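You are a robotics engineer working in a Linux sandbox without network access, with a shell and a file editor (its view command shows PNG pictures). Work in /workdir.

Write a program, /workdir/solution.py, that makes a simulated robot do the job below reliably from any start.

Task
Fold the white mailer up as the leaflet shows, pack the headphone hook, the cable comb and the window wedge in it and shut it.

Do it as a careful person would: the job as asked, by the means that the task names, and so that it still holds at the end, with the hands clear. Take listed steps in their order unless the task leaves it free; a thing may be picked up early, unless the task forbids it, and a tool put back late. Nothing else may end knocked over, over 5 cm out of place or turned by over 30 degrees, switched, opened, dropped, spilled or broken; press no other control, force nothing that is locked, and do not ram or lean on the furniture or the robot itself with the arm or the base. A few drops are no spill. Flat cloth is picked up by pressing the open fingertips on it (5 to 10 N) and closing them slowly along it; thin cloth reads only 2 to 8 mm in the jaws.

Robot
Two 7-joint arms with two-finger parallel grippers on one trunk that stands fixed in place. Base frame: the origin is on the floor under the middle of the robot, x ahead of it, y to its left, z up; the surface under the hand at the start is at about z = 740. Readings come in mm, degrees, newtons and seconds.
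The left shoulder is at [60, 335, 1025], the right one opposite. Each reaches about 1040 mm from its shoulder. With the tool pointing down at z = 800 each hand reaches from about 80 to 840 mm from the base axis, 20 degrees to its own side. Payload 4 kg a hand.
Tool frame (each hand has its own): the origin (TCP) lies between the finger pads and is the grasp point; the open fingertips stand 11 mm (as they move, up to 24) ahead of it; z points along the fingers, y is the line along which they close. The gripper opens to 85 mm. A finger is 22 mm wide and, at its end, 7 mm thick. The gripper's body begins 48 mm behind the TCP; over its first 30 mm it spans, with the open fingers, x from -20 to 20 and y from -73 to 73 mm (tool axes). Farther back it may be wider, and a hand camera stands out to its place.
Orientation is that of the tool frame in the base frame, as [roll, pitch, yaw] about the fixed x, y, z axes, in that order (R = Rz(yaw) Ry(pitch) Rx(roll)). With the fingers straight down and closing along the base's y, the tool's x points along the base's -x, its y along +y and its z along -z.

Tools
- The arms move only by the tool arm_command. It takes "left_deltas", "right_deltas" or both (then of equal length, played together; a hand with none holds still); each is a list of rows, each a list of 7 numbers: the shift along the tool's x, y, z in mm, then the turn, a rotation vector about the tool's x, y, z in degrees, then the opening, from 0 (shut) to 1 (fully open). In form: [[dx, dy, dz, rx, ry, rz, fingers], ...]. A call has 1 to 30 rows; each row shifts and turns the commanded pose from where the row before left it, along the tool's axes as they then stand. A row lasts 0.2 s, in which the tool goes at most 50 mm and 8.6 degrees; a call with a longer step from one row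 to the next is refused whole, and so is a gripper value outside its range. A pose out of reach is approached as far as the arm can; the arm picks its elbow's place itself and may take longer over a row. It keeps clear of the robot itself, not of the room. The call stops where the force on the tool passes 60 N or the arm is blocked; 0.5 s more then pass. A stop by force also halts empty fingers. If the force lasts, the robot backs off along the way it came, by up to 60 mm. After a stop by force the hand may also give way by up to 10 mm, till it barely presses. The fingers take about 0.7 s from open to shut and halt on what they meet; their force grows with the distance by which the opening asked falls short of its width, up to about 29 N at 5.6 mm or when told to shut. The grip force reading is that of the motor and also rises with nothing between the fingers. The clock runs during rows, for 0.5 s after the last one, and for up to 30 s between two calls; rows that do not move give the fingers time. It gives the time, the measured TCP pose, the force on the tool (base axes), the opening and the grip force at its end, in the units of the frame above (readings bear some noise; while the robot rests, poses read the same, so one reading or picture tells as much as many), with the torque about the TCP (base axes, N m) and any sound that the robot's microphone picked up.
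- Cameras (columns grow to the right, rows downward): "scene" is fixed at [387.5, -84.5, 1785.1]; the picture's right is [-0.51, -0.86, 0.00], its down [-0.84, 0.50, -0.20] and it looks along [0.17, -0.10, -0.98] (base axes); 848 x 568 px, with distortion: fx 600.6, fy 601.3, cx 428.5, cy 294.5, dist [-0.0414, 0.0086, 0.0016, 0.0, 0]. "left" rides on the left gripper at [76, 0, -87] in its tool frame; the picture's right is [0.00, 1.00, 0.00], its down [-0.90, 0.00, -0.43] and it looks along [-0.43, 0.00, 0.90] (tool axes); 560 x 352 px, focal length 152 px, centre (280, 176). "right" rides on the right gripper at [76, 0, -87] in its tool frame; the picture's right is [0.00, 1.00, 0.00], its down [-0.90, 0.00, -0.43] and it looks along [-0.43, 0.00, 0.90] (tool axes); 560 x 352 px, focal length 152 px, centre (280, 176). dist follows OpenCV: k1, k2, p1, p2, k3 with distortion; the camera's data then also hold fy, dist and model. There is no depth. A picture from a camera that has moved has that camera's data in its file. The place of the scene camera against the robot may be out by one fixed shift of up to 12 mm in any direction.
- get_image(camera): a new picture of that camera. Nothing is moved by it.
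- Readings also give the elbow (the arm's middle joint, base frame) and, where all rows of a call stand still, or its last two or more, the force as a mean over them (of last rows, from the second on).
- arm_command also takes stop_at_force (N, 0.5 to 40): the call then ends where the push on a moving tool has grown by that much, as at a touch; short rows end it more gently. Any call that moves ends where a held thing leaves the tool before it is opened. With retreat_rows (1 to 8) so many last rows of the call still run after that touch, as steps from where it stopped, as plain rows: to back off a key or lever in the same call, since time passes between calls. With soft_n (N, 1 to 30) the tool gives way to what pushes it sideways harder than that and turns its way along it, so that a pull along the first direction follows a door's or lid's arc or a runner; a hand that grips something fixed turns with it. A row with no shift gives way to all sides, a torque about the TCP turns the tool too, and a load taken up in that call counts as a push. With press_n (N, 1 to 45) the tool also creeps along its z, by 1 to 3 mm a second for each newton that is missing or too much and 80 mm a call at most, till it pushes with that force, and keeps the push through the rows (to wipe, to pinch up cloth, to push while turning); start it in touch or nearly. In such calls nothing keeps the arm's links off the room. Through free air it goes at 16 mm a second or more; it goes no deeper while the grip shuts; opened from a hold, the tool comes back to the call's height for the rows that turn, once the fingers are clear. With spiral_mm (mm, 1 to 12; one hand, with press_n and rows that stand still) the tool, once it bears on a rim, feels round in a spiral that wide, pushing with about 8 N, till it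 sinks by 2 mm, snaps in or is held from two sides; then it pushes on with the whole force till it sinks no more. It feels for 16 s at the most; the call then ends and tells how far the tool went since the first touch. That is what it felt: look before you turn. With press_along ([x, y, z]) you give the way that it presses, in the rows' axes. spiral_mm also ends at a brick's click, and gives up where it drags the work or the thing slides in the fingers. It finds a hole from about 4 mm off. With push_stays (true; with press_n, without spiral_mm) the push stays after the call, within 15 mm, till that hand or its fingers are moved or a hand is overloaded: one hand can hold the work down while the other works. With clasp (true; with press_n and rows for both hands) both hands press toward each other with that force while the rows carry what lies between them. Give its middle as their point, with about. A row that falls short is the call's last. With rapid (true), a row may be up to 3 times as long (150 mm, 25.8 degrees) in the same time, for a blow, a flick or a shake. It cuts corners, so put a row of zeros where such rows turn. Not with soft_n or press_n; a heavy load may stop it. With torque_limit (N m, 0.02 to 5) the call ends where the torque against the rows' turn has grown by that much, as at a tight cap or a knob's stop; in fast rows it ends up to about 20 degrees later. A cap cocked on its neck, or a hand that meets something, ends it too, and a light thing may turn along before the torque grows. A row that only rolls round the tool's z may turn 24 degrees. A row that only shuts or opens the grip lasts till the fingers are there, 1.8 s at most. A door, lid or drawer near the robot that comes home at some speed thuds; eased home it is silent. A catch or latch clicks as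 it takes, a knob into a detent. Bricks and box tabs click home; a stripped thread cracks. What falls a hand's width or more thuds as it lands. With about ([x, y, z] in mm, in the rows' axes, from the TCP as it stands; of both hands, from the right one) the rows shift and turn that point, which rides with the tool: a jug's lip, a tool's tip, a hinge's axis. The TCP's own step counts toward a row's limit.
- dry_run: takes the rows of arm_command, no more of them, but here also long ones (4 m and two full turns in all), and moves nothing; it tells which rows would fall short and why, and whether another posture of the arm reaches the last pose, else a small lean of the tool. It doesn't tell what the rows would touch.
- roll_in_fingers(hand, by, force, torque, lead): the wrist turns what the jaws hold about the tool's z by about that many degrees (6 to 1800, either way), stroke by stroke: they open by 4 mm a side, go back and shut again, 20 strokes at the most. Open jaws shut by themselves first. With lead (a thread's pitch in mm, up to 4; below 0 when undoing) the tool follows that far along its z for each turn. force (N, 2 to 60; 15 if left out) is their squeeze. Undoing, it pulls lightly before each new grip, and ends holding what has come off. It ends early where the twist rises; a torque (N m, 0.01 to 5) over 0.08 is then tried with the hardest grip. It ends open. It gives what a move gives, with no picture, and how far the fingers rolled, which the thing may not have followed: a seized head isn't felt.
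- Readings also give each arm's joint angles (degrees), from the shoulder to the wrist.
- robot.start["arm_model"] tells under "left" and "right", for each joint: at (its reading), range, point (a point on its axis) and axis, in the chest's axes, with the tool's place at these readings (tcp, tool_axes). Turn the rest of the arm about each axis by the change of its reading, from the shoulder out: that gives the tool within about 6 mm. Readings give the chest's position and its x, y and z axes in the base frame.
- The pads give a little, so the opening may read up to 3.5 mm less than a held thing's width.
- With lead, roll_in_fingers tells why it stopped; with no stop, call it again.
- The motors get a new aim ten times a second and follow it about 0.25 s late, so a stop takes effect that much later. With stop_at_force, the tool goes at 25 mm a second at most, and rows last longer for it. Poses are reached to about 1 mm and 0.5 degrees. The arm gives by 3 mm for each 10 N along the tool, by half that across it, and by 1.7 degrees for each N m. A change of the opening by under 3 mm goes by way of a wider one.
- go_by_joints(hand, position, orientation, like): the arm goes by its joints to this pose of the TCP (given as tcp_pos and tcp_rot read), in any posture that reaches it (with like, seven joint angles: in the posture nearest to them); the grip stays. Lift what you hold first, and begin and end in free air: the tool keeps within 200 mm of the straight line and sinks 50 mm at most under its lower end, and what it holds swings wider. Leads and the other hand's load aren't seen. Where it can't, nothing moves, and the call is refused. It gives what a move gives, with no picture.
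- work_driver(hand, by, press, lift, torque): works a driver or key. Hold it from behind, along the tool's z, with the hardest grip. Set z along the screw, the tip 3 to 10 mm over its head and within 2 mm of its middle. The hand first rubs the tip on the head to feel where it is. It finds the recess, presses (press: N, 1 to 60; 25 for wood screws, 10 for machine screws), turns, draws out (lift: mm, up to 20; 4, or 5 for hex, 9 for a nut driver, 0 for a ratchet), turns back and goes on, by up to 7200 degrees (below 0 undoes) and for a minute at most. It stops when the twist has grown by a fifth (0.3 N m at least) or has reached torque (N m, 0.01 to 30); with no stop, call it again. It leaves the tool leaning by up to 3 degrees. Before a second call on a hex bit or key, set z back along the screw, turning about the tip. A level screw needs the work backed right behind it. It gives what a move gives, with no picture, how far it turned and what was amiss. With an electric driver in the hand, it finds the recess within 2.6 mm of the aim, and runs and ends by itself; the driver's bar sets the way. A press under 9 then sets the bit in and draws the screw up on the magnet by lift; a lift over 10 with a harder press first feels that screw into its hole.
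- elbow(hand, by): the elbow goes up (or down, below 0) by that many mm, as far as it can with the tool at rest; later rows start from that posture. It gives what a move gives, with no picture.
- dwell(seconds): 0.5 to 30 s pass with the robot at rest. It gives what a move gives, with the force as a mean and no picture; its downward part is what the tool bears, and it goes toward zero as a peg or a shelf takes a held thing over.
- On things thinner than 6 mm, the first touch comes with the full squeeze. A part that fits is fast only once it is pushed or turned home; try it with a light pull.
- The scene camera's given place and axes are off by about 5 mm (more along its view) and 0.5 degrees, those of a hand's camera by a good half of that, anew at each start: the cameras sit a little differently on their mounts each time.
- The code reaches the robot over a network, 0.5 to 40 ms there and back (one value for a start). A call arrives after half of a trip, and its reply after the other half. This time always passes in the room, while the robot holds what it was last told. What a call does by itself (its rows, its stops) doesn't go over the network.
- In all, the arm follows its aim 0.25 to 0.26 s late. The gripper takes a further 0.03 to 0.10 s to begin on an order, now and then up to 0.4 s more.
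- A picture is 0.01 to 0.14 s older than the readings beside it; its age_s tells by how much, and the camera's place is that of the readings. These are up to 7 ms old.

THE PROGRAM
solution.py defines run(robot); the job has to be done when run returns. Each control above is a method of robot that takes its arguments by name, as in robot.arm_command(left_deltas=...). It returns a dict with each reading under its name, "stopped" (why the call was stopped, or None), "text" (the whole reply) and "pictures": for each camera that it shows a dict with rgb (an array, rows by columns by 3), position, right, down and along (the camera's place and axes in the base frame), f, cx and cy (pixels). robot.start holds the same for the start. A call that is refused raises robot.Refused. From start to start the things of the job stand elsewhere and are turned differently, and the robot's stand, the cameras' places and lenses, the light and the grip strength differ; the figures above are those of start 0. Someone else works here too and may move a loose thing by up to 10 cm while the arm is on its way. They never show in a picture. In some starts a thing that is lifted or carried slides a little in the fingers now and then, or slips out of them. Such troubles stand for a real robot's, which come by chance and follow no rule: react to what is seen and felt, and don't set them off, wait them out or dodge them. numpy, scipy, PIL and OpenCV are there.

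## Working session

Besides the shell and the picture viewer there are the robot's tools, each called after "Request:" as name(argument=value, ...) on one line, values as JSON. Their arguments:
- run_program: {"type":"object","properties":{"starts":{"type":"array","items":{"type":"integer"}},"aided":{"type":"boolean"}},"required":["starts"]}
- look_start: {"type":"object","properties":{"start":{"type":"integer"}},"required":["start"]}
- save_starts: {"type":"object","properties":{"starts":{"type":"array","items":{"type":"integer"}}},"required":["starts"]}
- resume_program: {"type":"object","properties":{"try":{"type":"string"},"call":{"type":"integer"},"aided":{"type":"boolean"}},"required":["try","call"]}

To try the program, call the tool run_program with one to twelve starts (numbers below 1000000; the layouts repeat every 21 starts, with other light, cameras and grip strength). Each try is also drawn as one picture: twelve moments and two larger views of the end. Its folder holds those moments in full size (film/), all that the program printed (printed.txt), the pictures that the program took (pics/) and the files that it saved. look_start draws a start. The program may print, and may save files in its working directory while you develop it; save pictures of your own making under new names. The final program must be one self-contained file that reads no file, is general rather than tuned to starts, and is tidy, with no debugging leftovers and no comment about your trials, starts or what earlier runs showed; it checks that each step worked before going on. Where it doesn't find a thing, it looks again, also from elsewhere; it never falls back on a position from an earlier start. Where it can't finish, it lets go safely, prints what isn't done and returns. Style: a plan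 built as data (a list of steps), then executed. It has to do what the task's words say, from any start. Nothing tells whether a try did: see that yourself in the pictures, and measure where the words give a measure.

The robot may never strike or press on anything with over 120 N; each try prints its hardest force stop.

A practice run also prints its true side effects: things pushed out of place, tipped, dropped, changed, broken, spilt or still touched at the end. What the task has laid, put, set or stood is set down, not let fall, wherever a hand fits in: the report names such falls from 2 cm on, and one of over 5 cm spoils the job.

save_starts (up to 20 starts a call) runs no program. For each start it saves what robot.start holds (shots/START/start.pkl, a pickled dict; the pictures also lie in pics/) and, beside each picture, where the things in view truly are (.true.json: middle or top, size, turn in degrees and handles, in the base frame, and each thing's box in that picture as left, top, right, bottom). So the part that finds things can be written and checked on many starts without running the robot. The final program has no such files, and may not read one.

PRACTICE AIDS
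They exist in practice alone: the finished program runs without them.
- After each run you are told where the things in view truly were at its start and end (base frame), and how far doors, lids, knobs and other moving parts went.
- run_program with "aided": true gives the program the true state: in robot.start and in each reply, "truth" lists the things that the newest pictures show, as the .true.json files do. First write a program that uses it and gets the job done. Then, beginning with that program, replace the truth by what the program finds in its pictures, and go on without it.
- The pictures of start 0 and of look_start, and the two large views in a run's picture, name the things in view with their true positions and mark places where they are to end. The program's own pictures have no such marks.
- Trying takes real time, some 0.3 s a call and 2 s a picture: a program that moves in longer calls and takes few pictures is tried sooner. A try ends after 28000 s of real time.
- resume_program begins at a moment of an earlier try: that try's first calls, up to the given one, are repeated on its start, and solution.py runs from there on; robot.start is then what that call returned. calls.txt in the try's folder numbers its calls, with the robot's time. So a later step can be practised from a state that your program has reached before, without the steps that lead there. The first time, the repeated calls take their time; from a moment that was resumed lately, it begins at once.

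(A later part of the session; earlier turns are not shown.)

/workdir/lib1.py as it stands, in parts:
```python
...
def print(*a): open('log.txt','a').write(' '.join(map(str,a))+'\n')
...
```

View /workdir/start0/pics/000_scene.png

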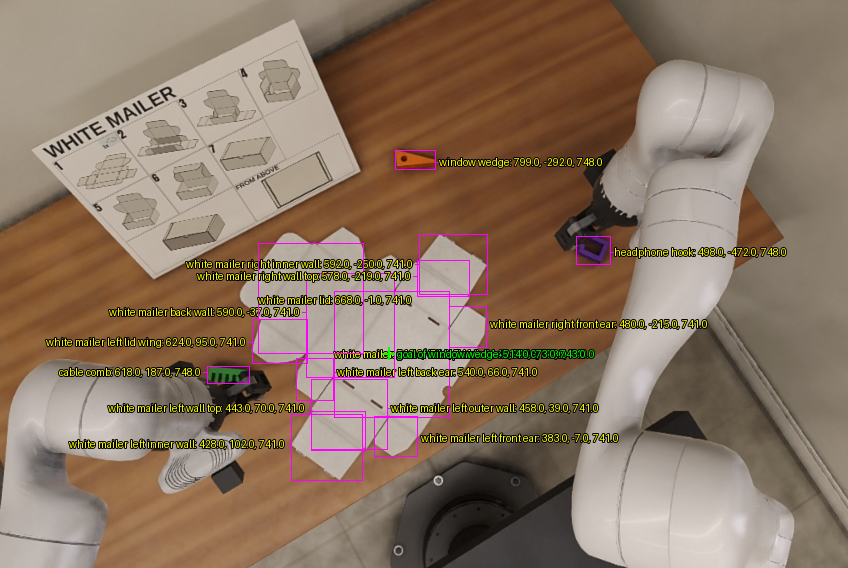

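```bash
cd /workdir; ls runs; cat runs/019_start14/log.txt | cut -c1-200; cat runs/020*/log.txt | cut -c1-200; cat src/fake.py src/coll.py
```

```text
003_start9
004_start9
005_start9
006_start9
007_start9
008_start9
009_start9
010_start9
011_start9
012_start9
013_start9
014_start9
015_start9
016_start12
016_start14
016_start8
016_start9
017_start14
017_start9
018_start9
019_start14
019_start9
020_start9
1 lift_front t=3 |+ [ 60.8 21.4 109.1] e[ 0.7 1.5 -0.9] F[-0.4 0.2 -0.3] g0 |- [ -68.4 -115.8 110.7] e[ 1.7 -0.8 0.7] F[0.5 0.2 0.6] g0
2 lift_front t=5 |+ [-28.8 -0.2 20.1] e[-0.7 -0.2 1. ] F[ 0.9 0.3 -0.9] g0 |- [ -27.3 -116.5 40.9] e[ 0.8 -0.5 0.9] F[ 0.6 -0.2 -0.4] g0
3 lift_front t=6 |+ [-28.7 0.5 7.4] e[ -0.3 0.5 -12. ] F[ 6.3 -7. 25.2] g0
4 feel_edge t=7 |- [ -26.4 -115.6 12.9] e[1.5 0.8 1.5] F[0.2 0.6 0.2] g0
5 feel_edge t=9 |- [ -28.2 -116.2 3.4] e[-0.7 0. 5.6] F[ 0.6 -0.5 0.9] g0 stopped in row 6 (
6 feel_edge t=10 |- [ -28.5 -137.1 0.1] e[-0.4 -0.8 -0.5] F[ 1.1 0.3 -0.2] g0
7 feel_edge t=12 |- [ -28.4 -127.6 -0.8] e[ -0.3 -13.1 -1.4] F[0.2 0.1 0.2] g0 stopped in row 7 (
8 lift_front t=13 |- [ -27.9 -124.1 -1.3] e[ 0.5 3.6 -0.5] F[-1.8 -9.5 2.7] g0
9 lift_front t=16 |- [ -28.2 -100. 48.6] e[-1.3 -4.2 2.6] F[-1.6 -6.6 2.5] g0
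10 lift_front t=16 |- [ -28.5 -142.4 33.3] e[-1.7 1.1 1.3] F[ 0.2 -0.6 -0.8] g0
11 lift_front t=17 |+ [-27.8 34.3 13.4] e[ 0.3 -5.7 -8.7] F[ 0.4 0.3 -0.5] g0
13 LOOK front lifted F=21 | [582.0, -22.0, 741.0] -93.0 0  unseen: T,iL,tR,iR,wR (40s)
14 crease_front t=19 |+ [-28.3 40.2 19.3] e[-0.3 0.2 0.3] F[-1.5 0.5 0.5] g0 |- [ -28.7 -136.1 7. ] e[-0.7 0.2 0.3] F[ 0.6 0.1 -0.2] g0
15 crease_front t=20 |+ [-28.4 41.6 7.4] e[ -0.3 1.6 -11.8] F[ 5.3 -7.3 24.5] g0
16 crease_front t=24 |- [-27.5 -33.8 31. ] e[ 0.5 -0.7 2. ] F[-1. -4. 3.3] g0
17 crease_front t=34 |+ [-29.1 43.6 7.3] e[-0.8 -3. 8.3] F[ 3. -4.1 24.2] g0 |- [-27.5 -33.5 30.9] e[ 0.4 -0.4 1.9] F[-0.9 -2.5 4. ] g0
18 LOOK front over F=135 | [584.0, -20.0, 741.0] -93.0 0  unseen: T,iL,tR,iR,wR (75s)
19 crease_front t=37 |- [-28.1 -89.9 42.4] e[-0.1 0.4 -0.3] F[ 0.4 -0.3 0.4] g0
20 crease_front t=39 |+ [30.8 30.2 70.4] e[ 1. -6.1 -8.5] F[-0.6 0.2 0.5] g0 |- [-119.8 -99.9 119.2] e[-1.9 0.1 -3.4] F[-0.4 0.8 1.1] g0
22 LOOK front done F=80 | [583.0, -21.0, 741.0] -93.0 0  unseen: T,beL,tL,iL,wL (86s)
23 lift_back t=41 |+ [130.1 59.9 119. ] e[ 0.1 -0.1 -1. ] F[ 0.4 0.2 -0.5] g0 |- [-59.4 -0.1 99.1] e[ 0.7 -0. -0.9] F[-0.5 0.4 0.6] g0
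24 lift_back t=43 |+ [ 78.9 246. 46.7] e[-1.1 -0. 1.7] F[ 0. -0.3 0.2] g0 |- [-19.4 5.3 20.3] e[0.7 0.4 0.3] F[-0.4 0.4 -0.8] g0
25 lift_back t=45 |- [-19.3 6. 7.6] e[ 0.5 0.7 -12.6] F[-5.4 -8.3 28.5] g0
26 feel_edge t=45 |+ [ 73.5 249.1 15.3] e[-1.1 3.2 3.9] F[-0.1 0.5 2. ] g0
27 feel_edge t=47 |+ [ 73.4 246.9 4.9] e[-0.8 0.2 6.5] F[ 0.7 0.3 -0.2] g0 stopped in row 6 (
28 feel_edge t=49 |+ [ 94.4 245.8 2.1] e[ 0. -0.1 -0. ] F[ 1. -0.6 2.3] g0
29 feel_edge t=50 |+ [ 92.1 246.4 2.2] e[19.8 0.4 0.1] F[-1.5 -0.2 1.9] g0 stopped in row 3 (
30 lift_back t=51 |+ [ 90. 247.6 2.3] e[-2.3 1.2 0.1] F[2.4 0.5 3.4] g0
31 lift_back t=54 |+ [ 88.3 219.9 95.1] e[-0.4 -0.7 -0.6] F[ 0.2 -0.1 -0.1] g0
33 LOOK back 30 F=80 | [584.0, -21.0, 741.0] -93.0 0  unseen: iL,wL,beR,tR,iR (118s)
34 lift_back t=58 |+ [ 86.3 -36.5 167.9] e[-2.3 0.9 1.8] F[0.7 0.6 0.4] g0
36 LOOK back up F=80 | [584.0, -22.0, 741.0] -93.0 0  unseen: T,wL,tR,iR,wR (129s)
37 lift_back t=59 |+ [ 85.2 102.9 185. ] e[-3.5 0.1 -0. ] F[-0.3 -0.1 0.8] g0
38 lift_back t=60 |+ [146.1 103.4 229.9] e[-2.4 0.5 -0.1] F[-0.8 0.1 -0.6] g0
39 lift_back t=62 |- [-30.5 -20.9 76.9] e[ -2.9 -2.5 -11.1] F[-0.6 1.6 -0.8] g0
41 LOOK back lifted F=80 | [584.0, -21.0, 741.0] -93.0 0  unseen: L,T,wL,iR,wR (140s)
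42 crease_back t=65 |+ [ 28.5 286.4 6.7] e[ 7.9 -8.1 23.5] F[ 1.2 -5.9 13.6] g0 |- [-178.9 -8.8 123. ] e[1.2 1.3 2.9] F[-0.3 -0.2 -0.2] g85 right hand out of reach, approached as far as the arm can: r
^^^^^^^^^^^^^^^^^^^^^^^^^^^^^^^^^^^^^^^^^^^^^^^^^^^^^^^^^^^^^^^^^^^^^^^^
  File "solution.py", line 269, in travel
    self.move({side: self.arms.swing(self.hands[side], goal) for side, goal in goals.items()}, step=48, free=True)
    ~~~~~~~~~^^^^^^^^^^^^^^^^^^^^^^^^^^^^^^^^^^^^^^^^^^^^^^^^^^^^^^^^^^^^^^^^^^^^^^^^^^^^^^^^^^^^^^^^^^^^^^^^^^^^^
  File "solution.py", line 266, in move
    return self.arms.move({self.hands[side]: path for side, path in paths.items()}, **options)
           ~~~~~~~~~~~~~~^^^^^^^^^^^^^^^^^^^^^^^^^^^^^^^^^^^^^^^^^^^^^^^^^^^^^^^^^^^^^^^^^^^^^
  File "solution.py", line 182, in move
    raise GiveUp('a pose is out of reach')
<run_path>.GiveUp: a pose is out of reach

1 run t=14 |+ [ 28. -129.4 4.2] e[ 1.1 -5.2 -1.1] F[-0.1 -8.2 -0.3] g0
   a [5] F 3.3 [513.0, 53.0, 741.0] holder [-3.6 -0.2 25.5] [29.3  0.5  7.5]
3 run t=14 |+ [ 28. -128.7 10.5] e[ 1.1 -5.2 -0.3] F[-0.8 -7. -1.4] g0
   a [10] F 9.1 [513.0, 53.0, 741.0] holder [-3.  -0.1 23.8] [29.3  0.5  7.5]
5 run t=15 |+ [ 28. -127.7 14.9] e[ 1. -5.4 -1.2] F[ 0.5 -7.6 -1.5] g0
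   a [15] F 13.2 [513.0, 53.0, 741.0] holder [-2.3  0.2 25.2] [29.3  0.5  7.5]
7 run t=16 |+ [ 28.1 -126.2 19.8] e[ 1.1 -5.5 -1.6] F[ 0.7 -8.3 -1.4] g0
   a [20] F 17.5 [513.0, 53.0, 741.0] holder [-3.1 -0.3 24.8] [29.3  0.5  7.5]
9 run t=17 |+ [ 29.1 -115.2 32.9] e[2.2 0.5 1.6] F[ 0.7 -0.6 0.5] g0
   a [25, 30] F 3.4 [513.0, 53.0, 741.0] holder [-3.4 -0.2 24.9] [29.3  0.6  7.5]
11 run t=18 |+ [ 28.1 -105.3 46.4] e[1.2 0.4 2. ] F[-0.6 -0.4 -0.2] g0
   a [35, 40, 45] F 3.4 [513.0, 53.0, 741.0] holder [-2.6 -1.  24.9] [29.3  0.6  7.5]
"""offline stand-in: runs solution.py's motions on the arm model; reports reach, joint margins, hand/arm clearance"""
import sys,json,pickle,importlib.util,os
from kin import *
import coll
from scipy.spatial import cKDTree
spec=importlib.util.spec_from_file_location('sol','/workdir/solution.py'); sol=importlib.util.module_from_spec(spec); spec.loader.exec_module(sol)
def segd(a,b,c,d):
    P=np.linspace(a,b,12); Q=np.linspace(c,d,12); return np.linalg.norm(P[:,None]-Q[None],axis=-1).min()
class Fake:
    Refused=Exception
    def __init__(s,i,hands=False):
        s.start=pickle.load(open(f'/workdir/shots/{i}/start.pkl','rb')); s.k={h:Kin(s.start,h) for h in sol.HANDS}; th={}
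        for c in ['scene','left','right']:
            for t in json.load(open(f'/workdir/shots/{i}/pics/000_{c}.true.json'))['things']: th[t['name']]=t
        s.start['truth']=list(th.values()); s.c={h:list(s.k[h].fk(s.k[h].q)[:2])+[85.] for h in s.k}; s.t=0; s.rep={}; s.hands=hands
        s.start.update(s.reply())
    def reply(s,stopped=None):
        r=dict(stopped=stopped,text=stopped or '',time_s=s.t)
        for h,(p,R,g) in s.c.items():
            r.update({h+'_tcp_pos':list(p),h+'_tcp_rot':list(Rot.from_matrix(R).as_euler('xyz',degrees=True)),h+'_gripper_width':g,h+'_contact_force':[0,0,0],h+'_joint angles':list(s.k[h].q),h+'_grasp_force':0,h+'_torque':[0,0,0]})
        return r
    def note(s,key,val,info=''):
        f=sys._getframe(1)
        while f.f_back and f.f_back.f_code.co_name!='run': f=f.f_back
        d=s.rep.setdefault(f.f_code.co_name,{})
        if key not in d or val<d[key][0]: d[key]=(val,f'{info}@{f.f_lineno}')
    def arm_command(s,**kw):
        rows={h:kw[h+'_deltas'] for h in s.k if kw.get(h+'_deltas')}; n=len(next(iter(rows.values()))); stop=None
        if 'stop_at_force' in kw: n=max(1,int(n*.55)); stop='stopped in row: as much'
        for i in range(n):
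            for h in rows:
                r=rows[h][i]; p,R,g=s.c[h]; p=p+R@r[:3]; R=R@Rot.from_rotvec(r[3:6],degrees=True).as_matrix(); s.c[h]=[p,R,r[6]*85]
                e=s.k[h].go(p,R); m=s.k[h].margin()
                s.note('short',-(e[0]+e[1]*3),h[0]); s.note('joint',m.min(),f'{h[0]}{m.argmin()+1}')
            if i%3==0 or i==n-1:
                PL,PR=[s.k[h].fk(s.k[h].q)[2] for h in ('left','right')]
                s.note('arms',min(segd(PL[a],PL[a+2],PR[b],PR[b+2]) for a in (1,3) for b in (1,3))-100)
                s.note('low',min(PL[3,2],PL[5,2],PR[3,2],PR[5,2])-740-50)
                if s.hands:
                    C=[coll.hand(p+R[:,2]*tip_ahead(g),R,g)[0][::3] for p,R,g in s.c.values()]
                    s.note('hands',cKDTree(C[0]).query(C[1],distance_upper_bound=60)[0].min())
        s.t+=n*.2+.5
        return s.reply(stop)
    def dwell(s,seconds): s.t+=seconds; return s.reply()
    def go_by_joints(s,hand,position,orientation,like):
        k=s.k[hand]; k.q=np.array(like,float); R=Rot.from_euler('xyz',orientation,degrees=True).as_matrix(); k.go(np.array(position),R,60); s.c[hand][:2]=np.array(position),R; return s.reply()
NOM={'front lifted':{'front':20},'front done':{'front':82},'back lifted':{'back':62},'back done':{'back':82}}
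def look(b,label='',*a,**k): b.angles.update(NOM.get(label,{}))
sol.Bench.look=look
def log(*a):
    if 'Traceback' in str(a) or 'Error' in str(a): print(*a)
sol.log=log
def one(i):
    f=Fake(i,hands=i==9); sol.run(f); o=f'{i} t={f.t:.0f} '
    lim=dict(short=-1,joint=6,arms=20,hands=25,low=40)
    for fn,d in f.rep.items():
        x=[f'{k}={v:.0f}({w})' for k,(v,w) in d.items() if v<lim[k]]
        if x: o+=f' [{fn}: '+' '.join(x)+']'
    return o
if __name__=='__main__':
    from multiprocessing import Pool
    for o in Pool(2).imap(one,[int(a) for a in sys.argv[1:]] or range(21)): print(o,flush=True)
"""offline clearance model (development only)"""
from geo import *
from scipy.spatial import cKDTree
def boxpts(x,y,d,st=4):
    g=[np.linspace(a,b,max(2,int(abs(b-a)/st)+1)) for a,b in (x,y,d)]
    P=np.stack(np.meshgrid(*g,indexing='ij'),-1)
    m=np.zeros(P.shape[:3],bool); m[[0,-1]]=1; m[:,[0,-1]]=1; m[:,:,[0,-1]]=1
    return P[m]
_c={}
def cloud(gap):
    """points in tool axes about the middle of the fingertips; returns (pts,label)"""
    gap=round(gap)
    if gap in _c: return _c[gap]
    h=gap/2; k=tip_ahead(0)-tip_ahead(gap); parts=[]
    kn=62+11*min(1,gap/60)
    for s in (1,-1):
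        parts.append(('pad',boxpts((-11,11),(s*h,s*(h+6.5)),(0,19),3)))
        for d in np.arange(20,96-k,3):
            y=np.interp(d,[20,47,56,85-k*1.5,95-k],[h+14,h+31,max(h+32,38.5),kn,kn-8]); x=11 if d<40 else 19.5
            parts.append(('link',boxpts((-x,x),(s*(h if d<45 else max(0,h-(d-45)*1.2)),s*y),(d,d+.01))))
    parts.append(('palm',boxpts((-19.5,19.5),(-20,20),(72-k,88-k))))
    a=np.radians(np.arange(0,360,8))
    for d in np.arange(88,330,6):
        r=39 if d<160 else 46
        parts.append(('base',np.stack([r*np.cos(a),(r+3*(d<120))*np.sin(a),a*0+d-k],1)))
    parts.append(('cam',boxpts((61,100),(-22,22),(100-k,135-k))))
    parts.append(('cam',boxpts((30,75),(-46,46),(170-k,215-k),6)))
    P=np.concatenate([p for _,p in parts])*[1,1,-1]; L=np.concatenate([[n]*len(p) for n,p in parts])
    _c[gap]=(P,L); return _c[gap]
def hand(tip,R,gap=0):
    P,L=cloud(gap); return P@R.T+tip,L
def panel_dist(P,name,pl):
    R,t=pl[name]; Q=(P-t)@R; o=PANELS[name][3]; a=o; b=np.roll(o,-1,0); q=Q[:,None,:2]
    e=b-a; f=np.clip(((q-a)*e).sum(-1)/np.maximum((e*e).sum(-1),1e-9),0,1); d=np.linalg.norm(q-a-f[...,None]*e,axis=-1).min(1)
    cr=((a[:,1]>q[...,1])!=(b[:,1]>q[...,1]))&(q[...,0]<a[:,0]+(q[...,1]-a[:,1])*e[:,0]/np.where(e[:,1]==0,1,e[:,1]))
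    d[cr.sum(1)%2==1]=0
    return np.hypot(d,np.maximum(0,np.abs(Q[:,2]-1.5)-1.5))
def clear(ang,tip,R,gap=0,other=None,lim=12,skip=()):
    P,L=hand(tip,R,gap); pl=placements(ang); out=[]
    for n in PANELS:
        d=panel_dist(P,n,pl)
        for part in ('pad','link','palm','base','cam'):
            if (n,part) in skip or n in skip: continue
            m=d[L==part].min()
            if m<lim: out.append(f'{n}/{part}:{m:.0f}')
    i=np.argmin(np.where(L=='pad',99,P[:,2]))
    if P[i,2]<lim: out.append(f'table/{L[i]}:{P[i,2]:.0f}')
    if other is not None:
        Q,M=hand(*other); d,j=cKDTree(Q).query(P); i=d.argmin(); out.append(f'HAND {L[i]}-{M[j[i]]}:{d[i]:.0f}')
    return ' '.join(out)
```

```bash
cd /workdir; cat > tmp/lay.py <<'E'
import json,numpy as np
for i in range(21):
    th={}
    for c in ['left','right','scene']:
        for t in json.load(open(f'/workdir/shots/{i}/pics/000_{c}.true.json'))['things']: th[t['name']]=t
    if i==0: print([k for k in th if 'mailer' not in k]); print(th['cable comb']); print(th['white mailer']); print(th['white mailer lid'])
    m=th.get('white mailer'); 
    o=f"{i:2d} box {m['centre'][:2]} {m['yaw']:.0f} " if m else f'{i} nobox'
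    for k in th:
        if 'mailer' not in k and 'goal' not in k: o+=f" | {k.split()[-1]} {[round(x) for x in th[k].get('centre',th[k].get('top'))[:2]]} {th[k].get('yaw')}"
    print(o)
E
python3 tmp/lay.py
```

```text
['headphone hook', 'cable comb', 'window wedge']
{'name': 'cable comb', 'centre': [618.0, 187.0, 748.0], 'size': [68.0, 26.0, 16.0], 'yaw': 54.0, 'tilt': 0, 'foot_top_z': [740.0, 756.0], 'box': [207, 366, 249, 383]}
{'name': 'white mailer', 'centre': [510.0, -74.0, 741.0], 'size': [186.0, 113.0, 3.0], 'yaw': -65.0, 'tilt': 0, 'foot_top_z': [740.0, 743.0], 'box': [334, 291, 449, 417]}
{'name': 'white mailer lid', 'centre': [668.0, -1.0, 741.0], 'moves': 'turns', 'axis': [0.42, -0.91, 0.0], 'pivot': [619.0, -24.0, 741.0], 'now': -0.0, 'shut_open': [90.0, 0.0], 'box': [258, 243, 363, 353]}
 0 box [510.0, -74.0] -65  | hook [498, -472] -146.0 | comb [618, 187] 54.0 | wedge [799, -292] -115.0
 1 box [551.0, 77.0] -78  | hook [447, -199] 17.0 | comb [655, 297] -34.0 | wedge [651, -187] 119.0
 2 box [507.0, -36.0] -88  | hook [770, -282] 11.0 | comb [653, 182] 59.0 | wedge [686, -258] -109.0
 3 box [442.0, -50.0] -81  | hook [517, -354] -140.0 | comb [777, 229] 151.0 | wedge [733, -222] -152.0
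 4 box [561.0, 2.0] -64  | hook [889, -206] -48.0 | comb [631, 307] 136.0 | wedge [693, -263] -112.0
 5 box [557.0, -41.0] -62  | hook [557, -318] -71.0 | comb [747, 212] -49.0 | wedge [684, -424] -52.0
 6 box [472.0, -72.0] -72  | hook [585, -369] -111.0 | comb [480, 174] 112.0 | wedge [695, -216] 77.0
 7 box [556.0, -2.0] -102  | hook [588, -302] 16.0 | comb [584, 279] -111.0 | wedge [688, -238] -16.0
 8 box [634.0, 8.0] 74  | hook [572, -291] -46.0 | comb [572, 311] 18.0 | wedge [713, -199] 47.0
 9 box [506.0, 53.0] -90  | hook [598, -248] 156.0 | comb [725, 258] -5.0 | wedge [635, -130] 28.0
10 box [498.0, -157.0] -75  | hook [715, -377] -25.0 | comb [672, 113] 21.0 | wedge [787, -270] -8.0
11 box [584.0, -64.0] -64  | hook [798, -350] 21.0 | comb [782, 189] -16.0 | wedge [802, -248] 69.0
12 box [428.0, -5.0] -81  | hook [621, -182] 178.0 | comb [664, 193] -92.0 | wedge [427, -323] 177.0
13 box [495.0, 50.0] -108  | hook [774, -230] -90.0 | comb [756, 283] -49.0 | wedge [570, -171] -160.0
14 box [574.0, -22.0] -93  | hook [887, -226] 110.0 | comb [852, 176] -141.0 | wedge [709, -256] -105.0
15 box [564.0, -50.0] -69  | hook [837, -325] -39.0 | comb [806, 175] 60.0 | wedge [775, -232] 33.0
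16 box [553.0, 5.0] -92  | hook [752, -206] -44.0 | comb [785, 262] -1.0 | wedge [653, -333] 82.0
17 box [576.0, -19.0] -107  | hook [632, -395] -97.0 | comb [601, 286] 123.0 | wedge [856, -304] 117.0
18 box [492.0, 4.0] -85  | hook [601, -299] 107.0 | comb [636, 273] -154.0 | wedge [779, -191] -167.0
19 box [447.0, 56.0] -86  | hook [611, -168] -150.0 | comb [625, 294] 46.0 | wedge [744, -267] -122.0
20 box [552.0, -50.0] -63  | hook [721, -305] 22.0 | comb [716, 305] 111.0 | wedge [765, -163] 166.0
```

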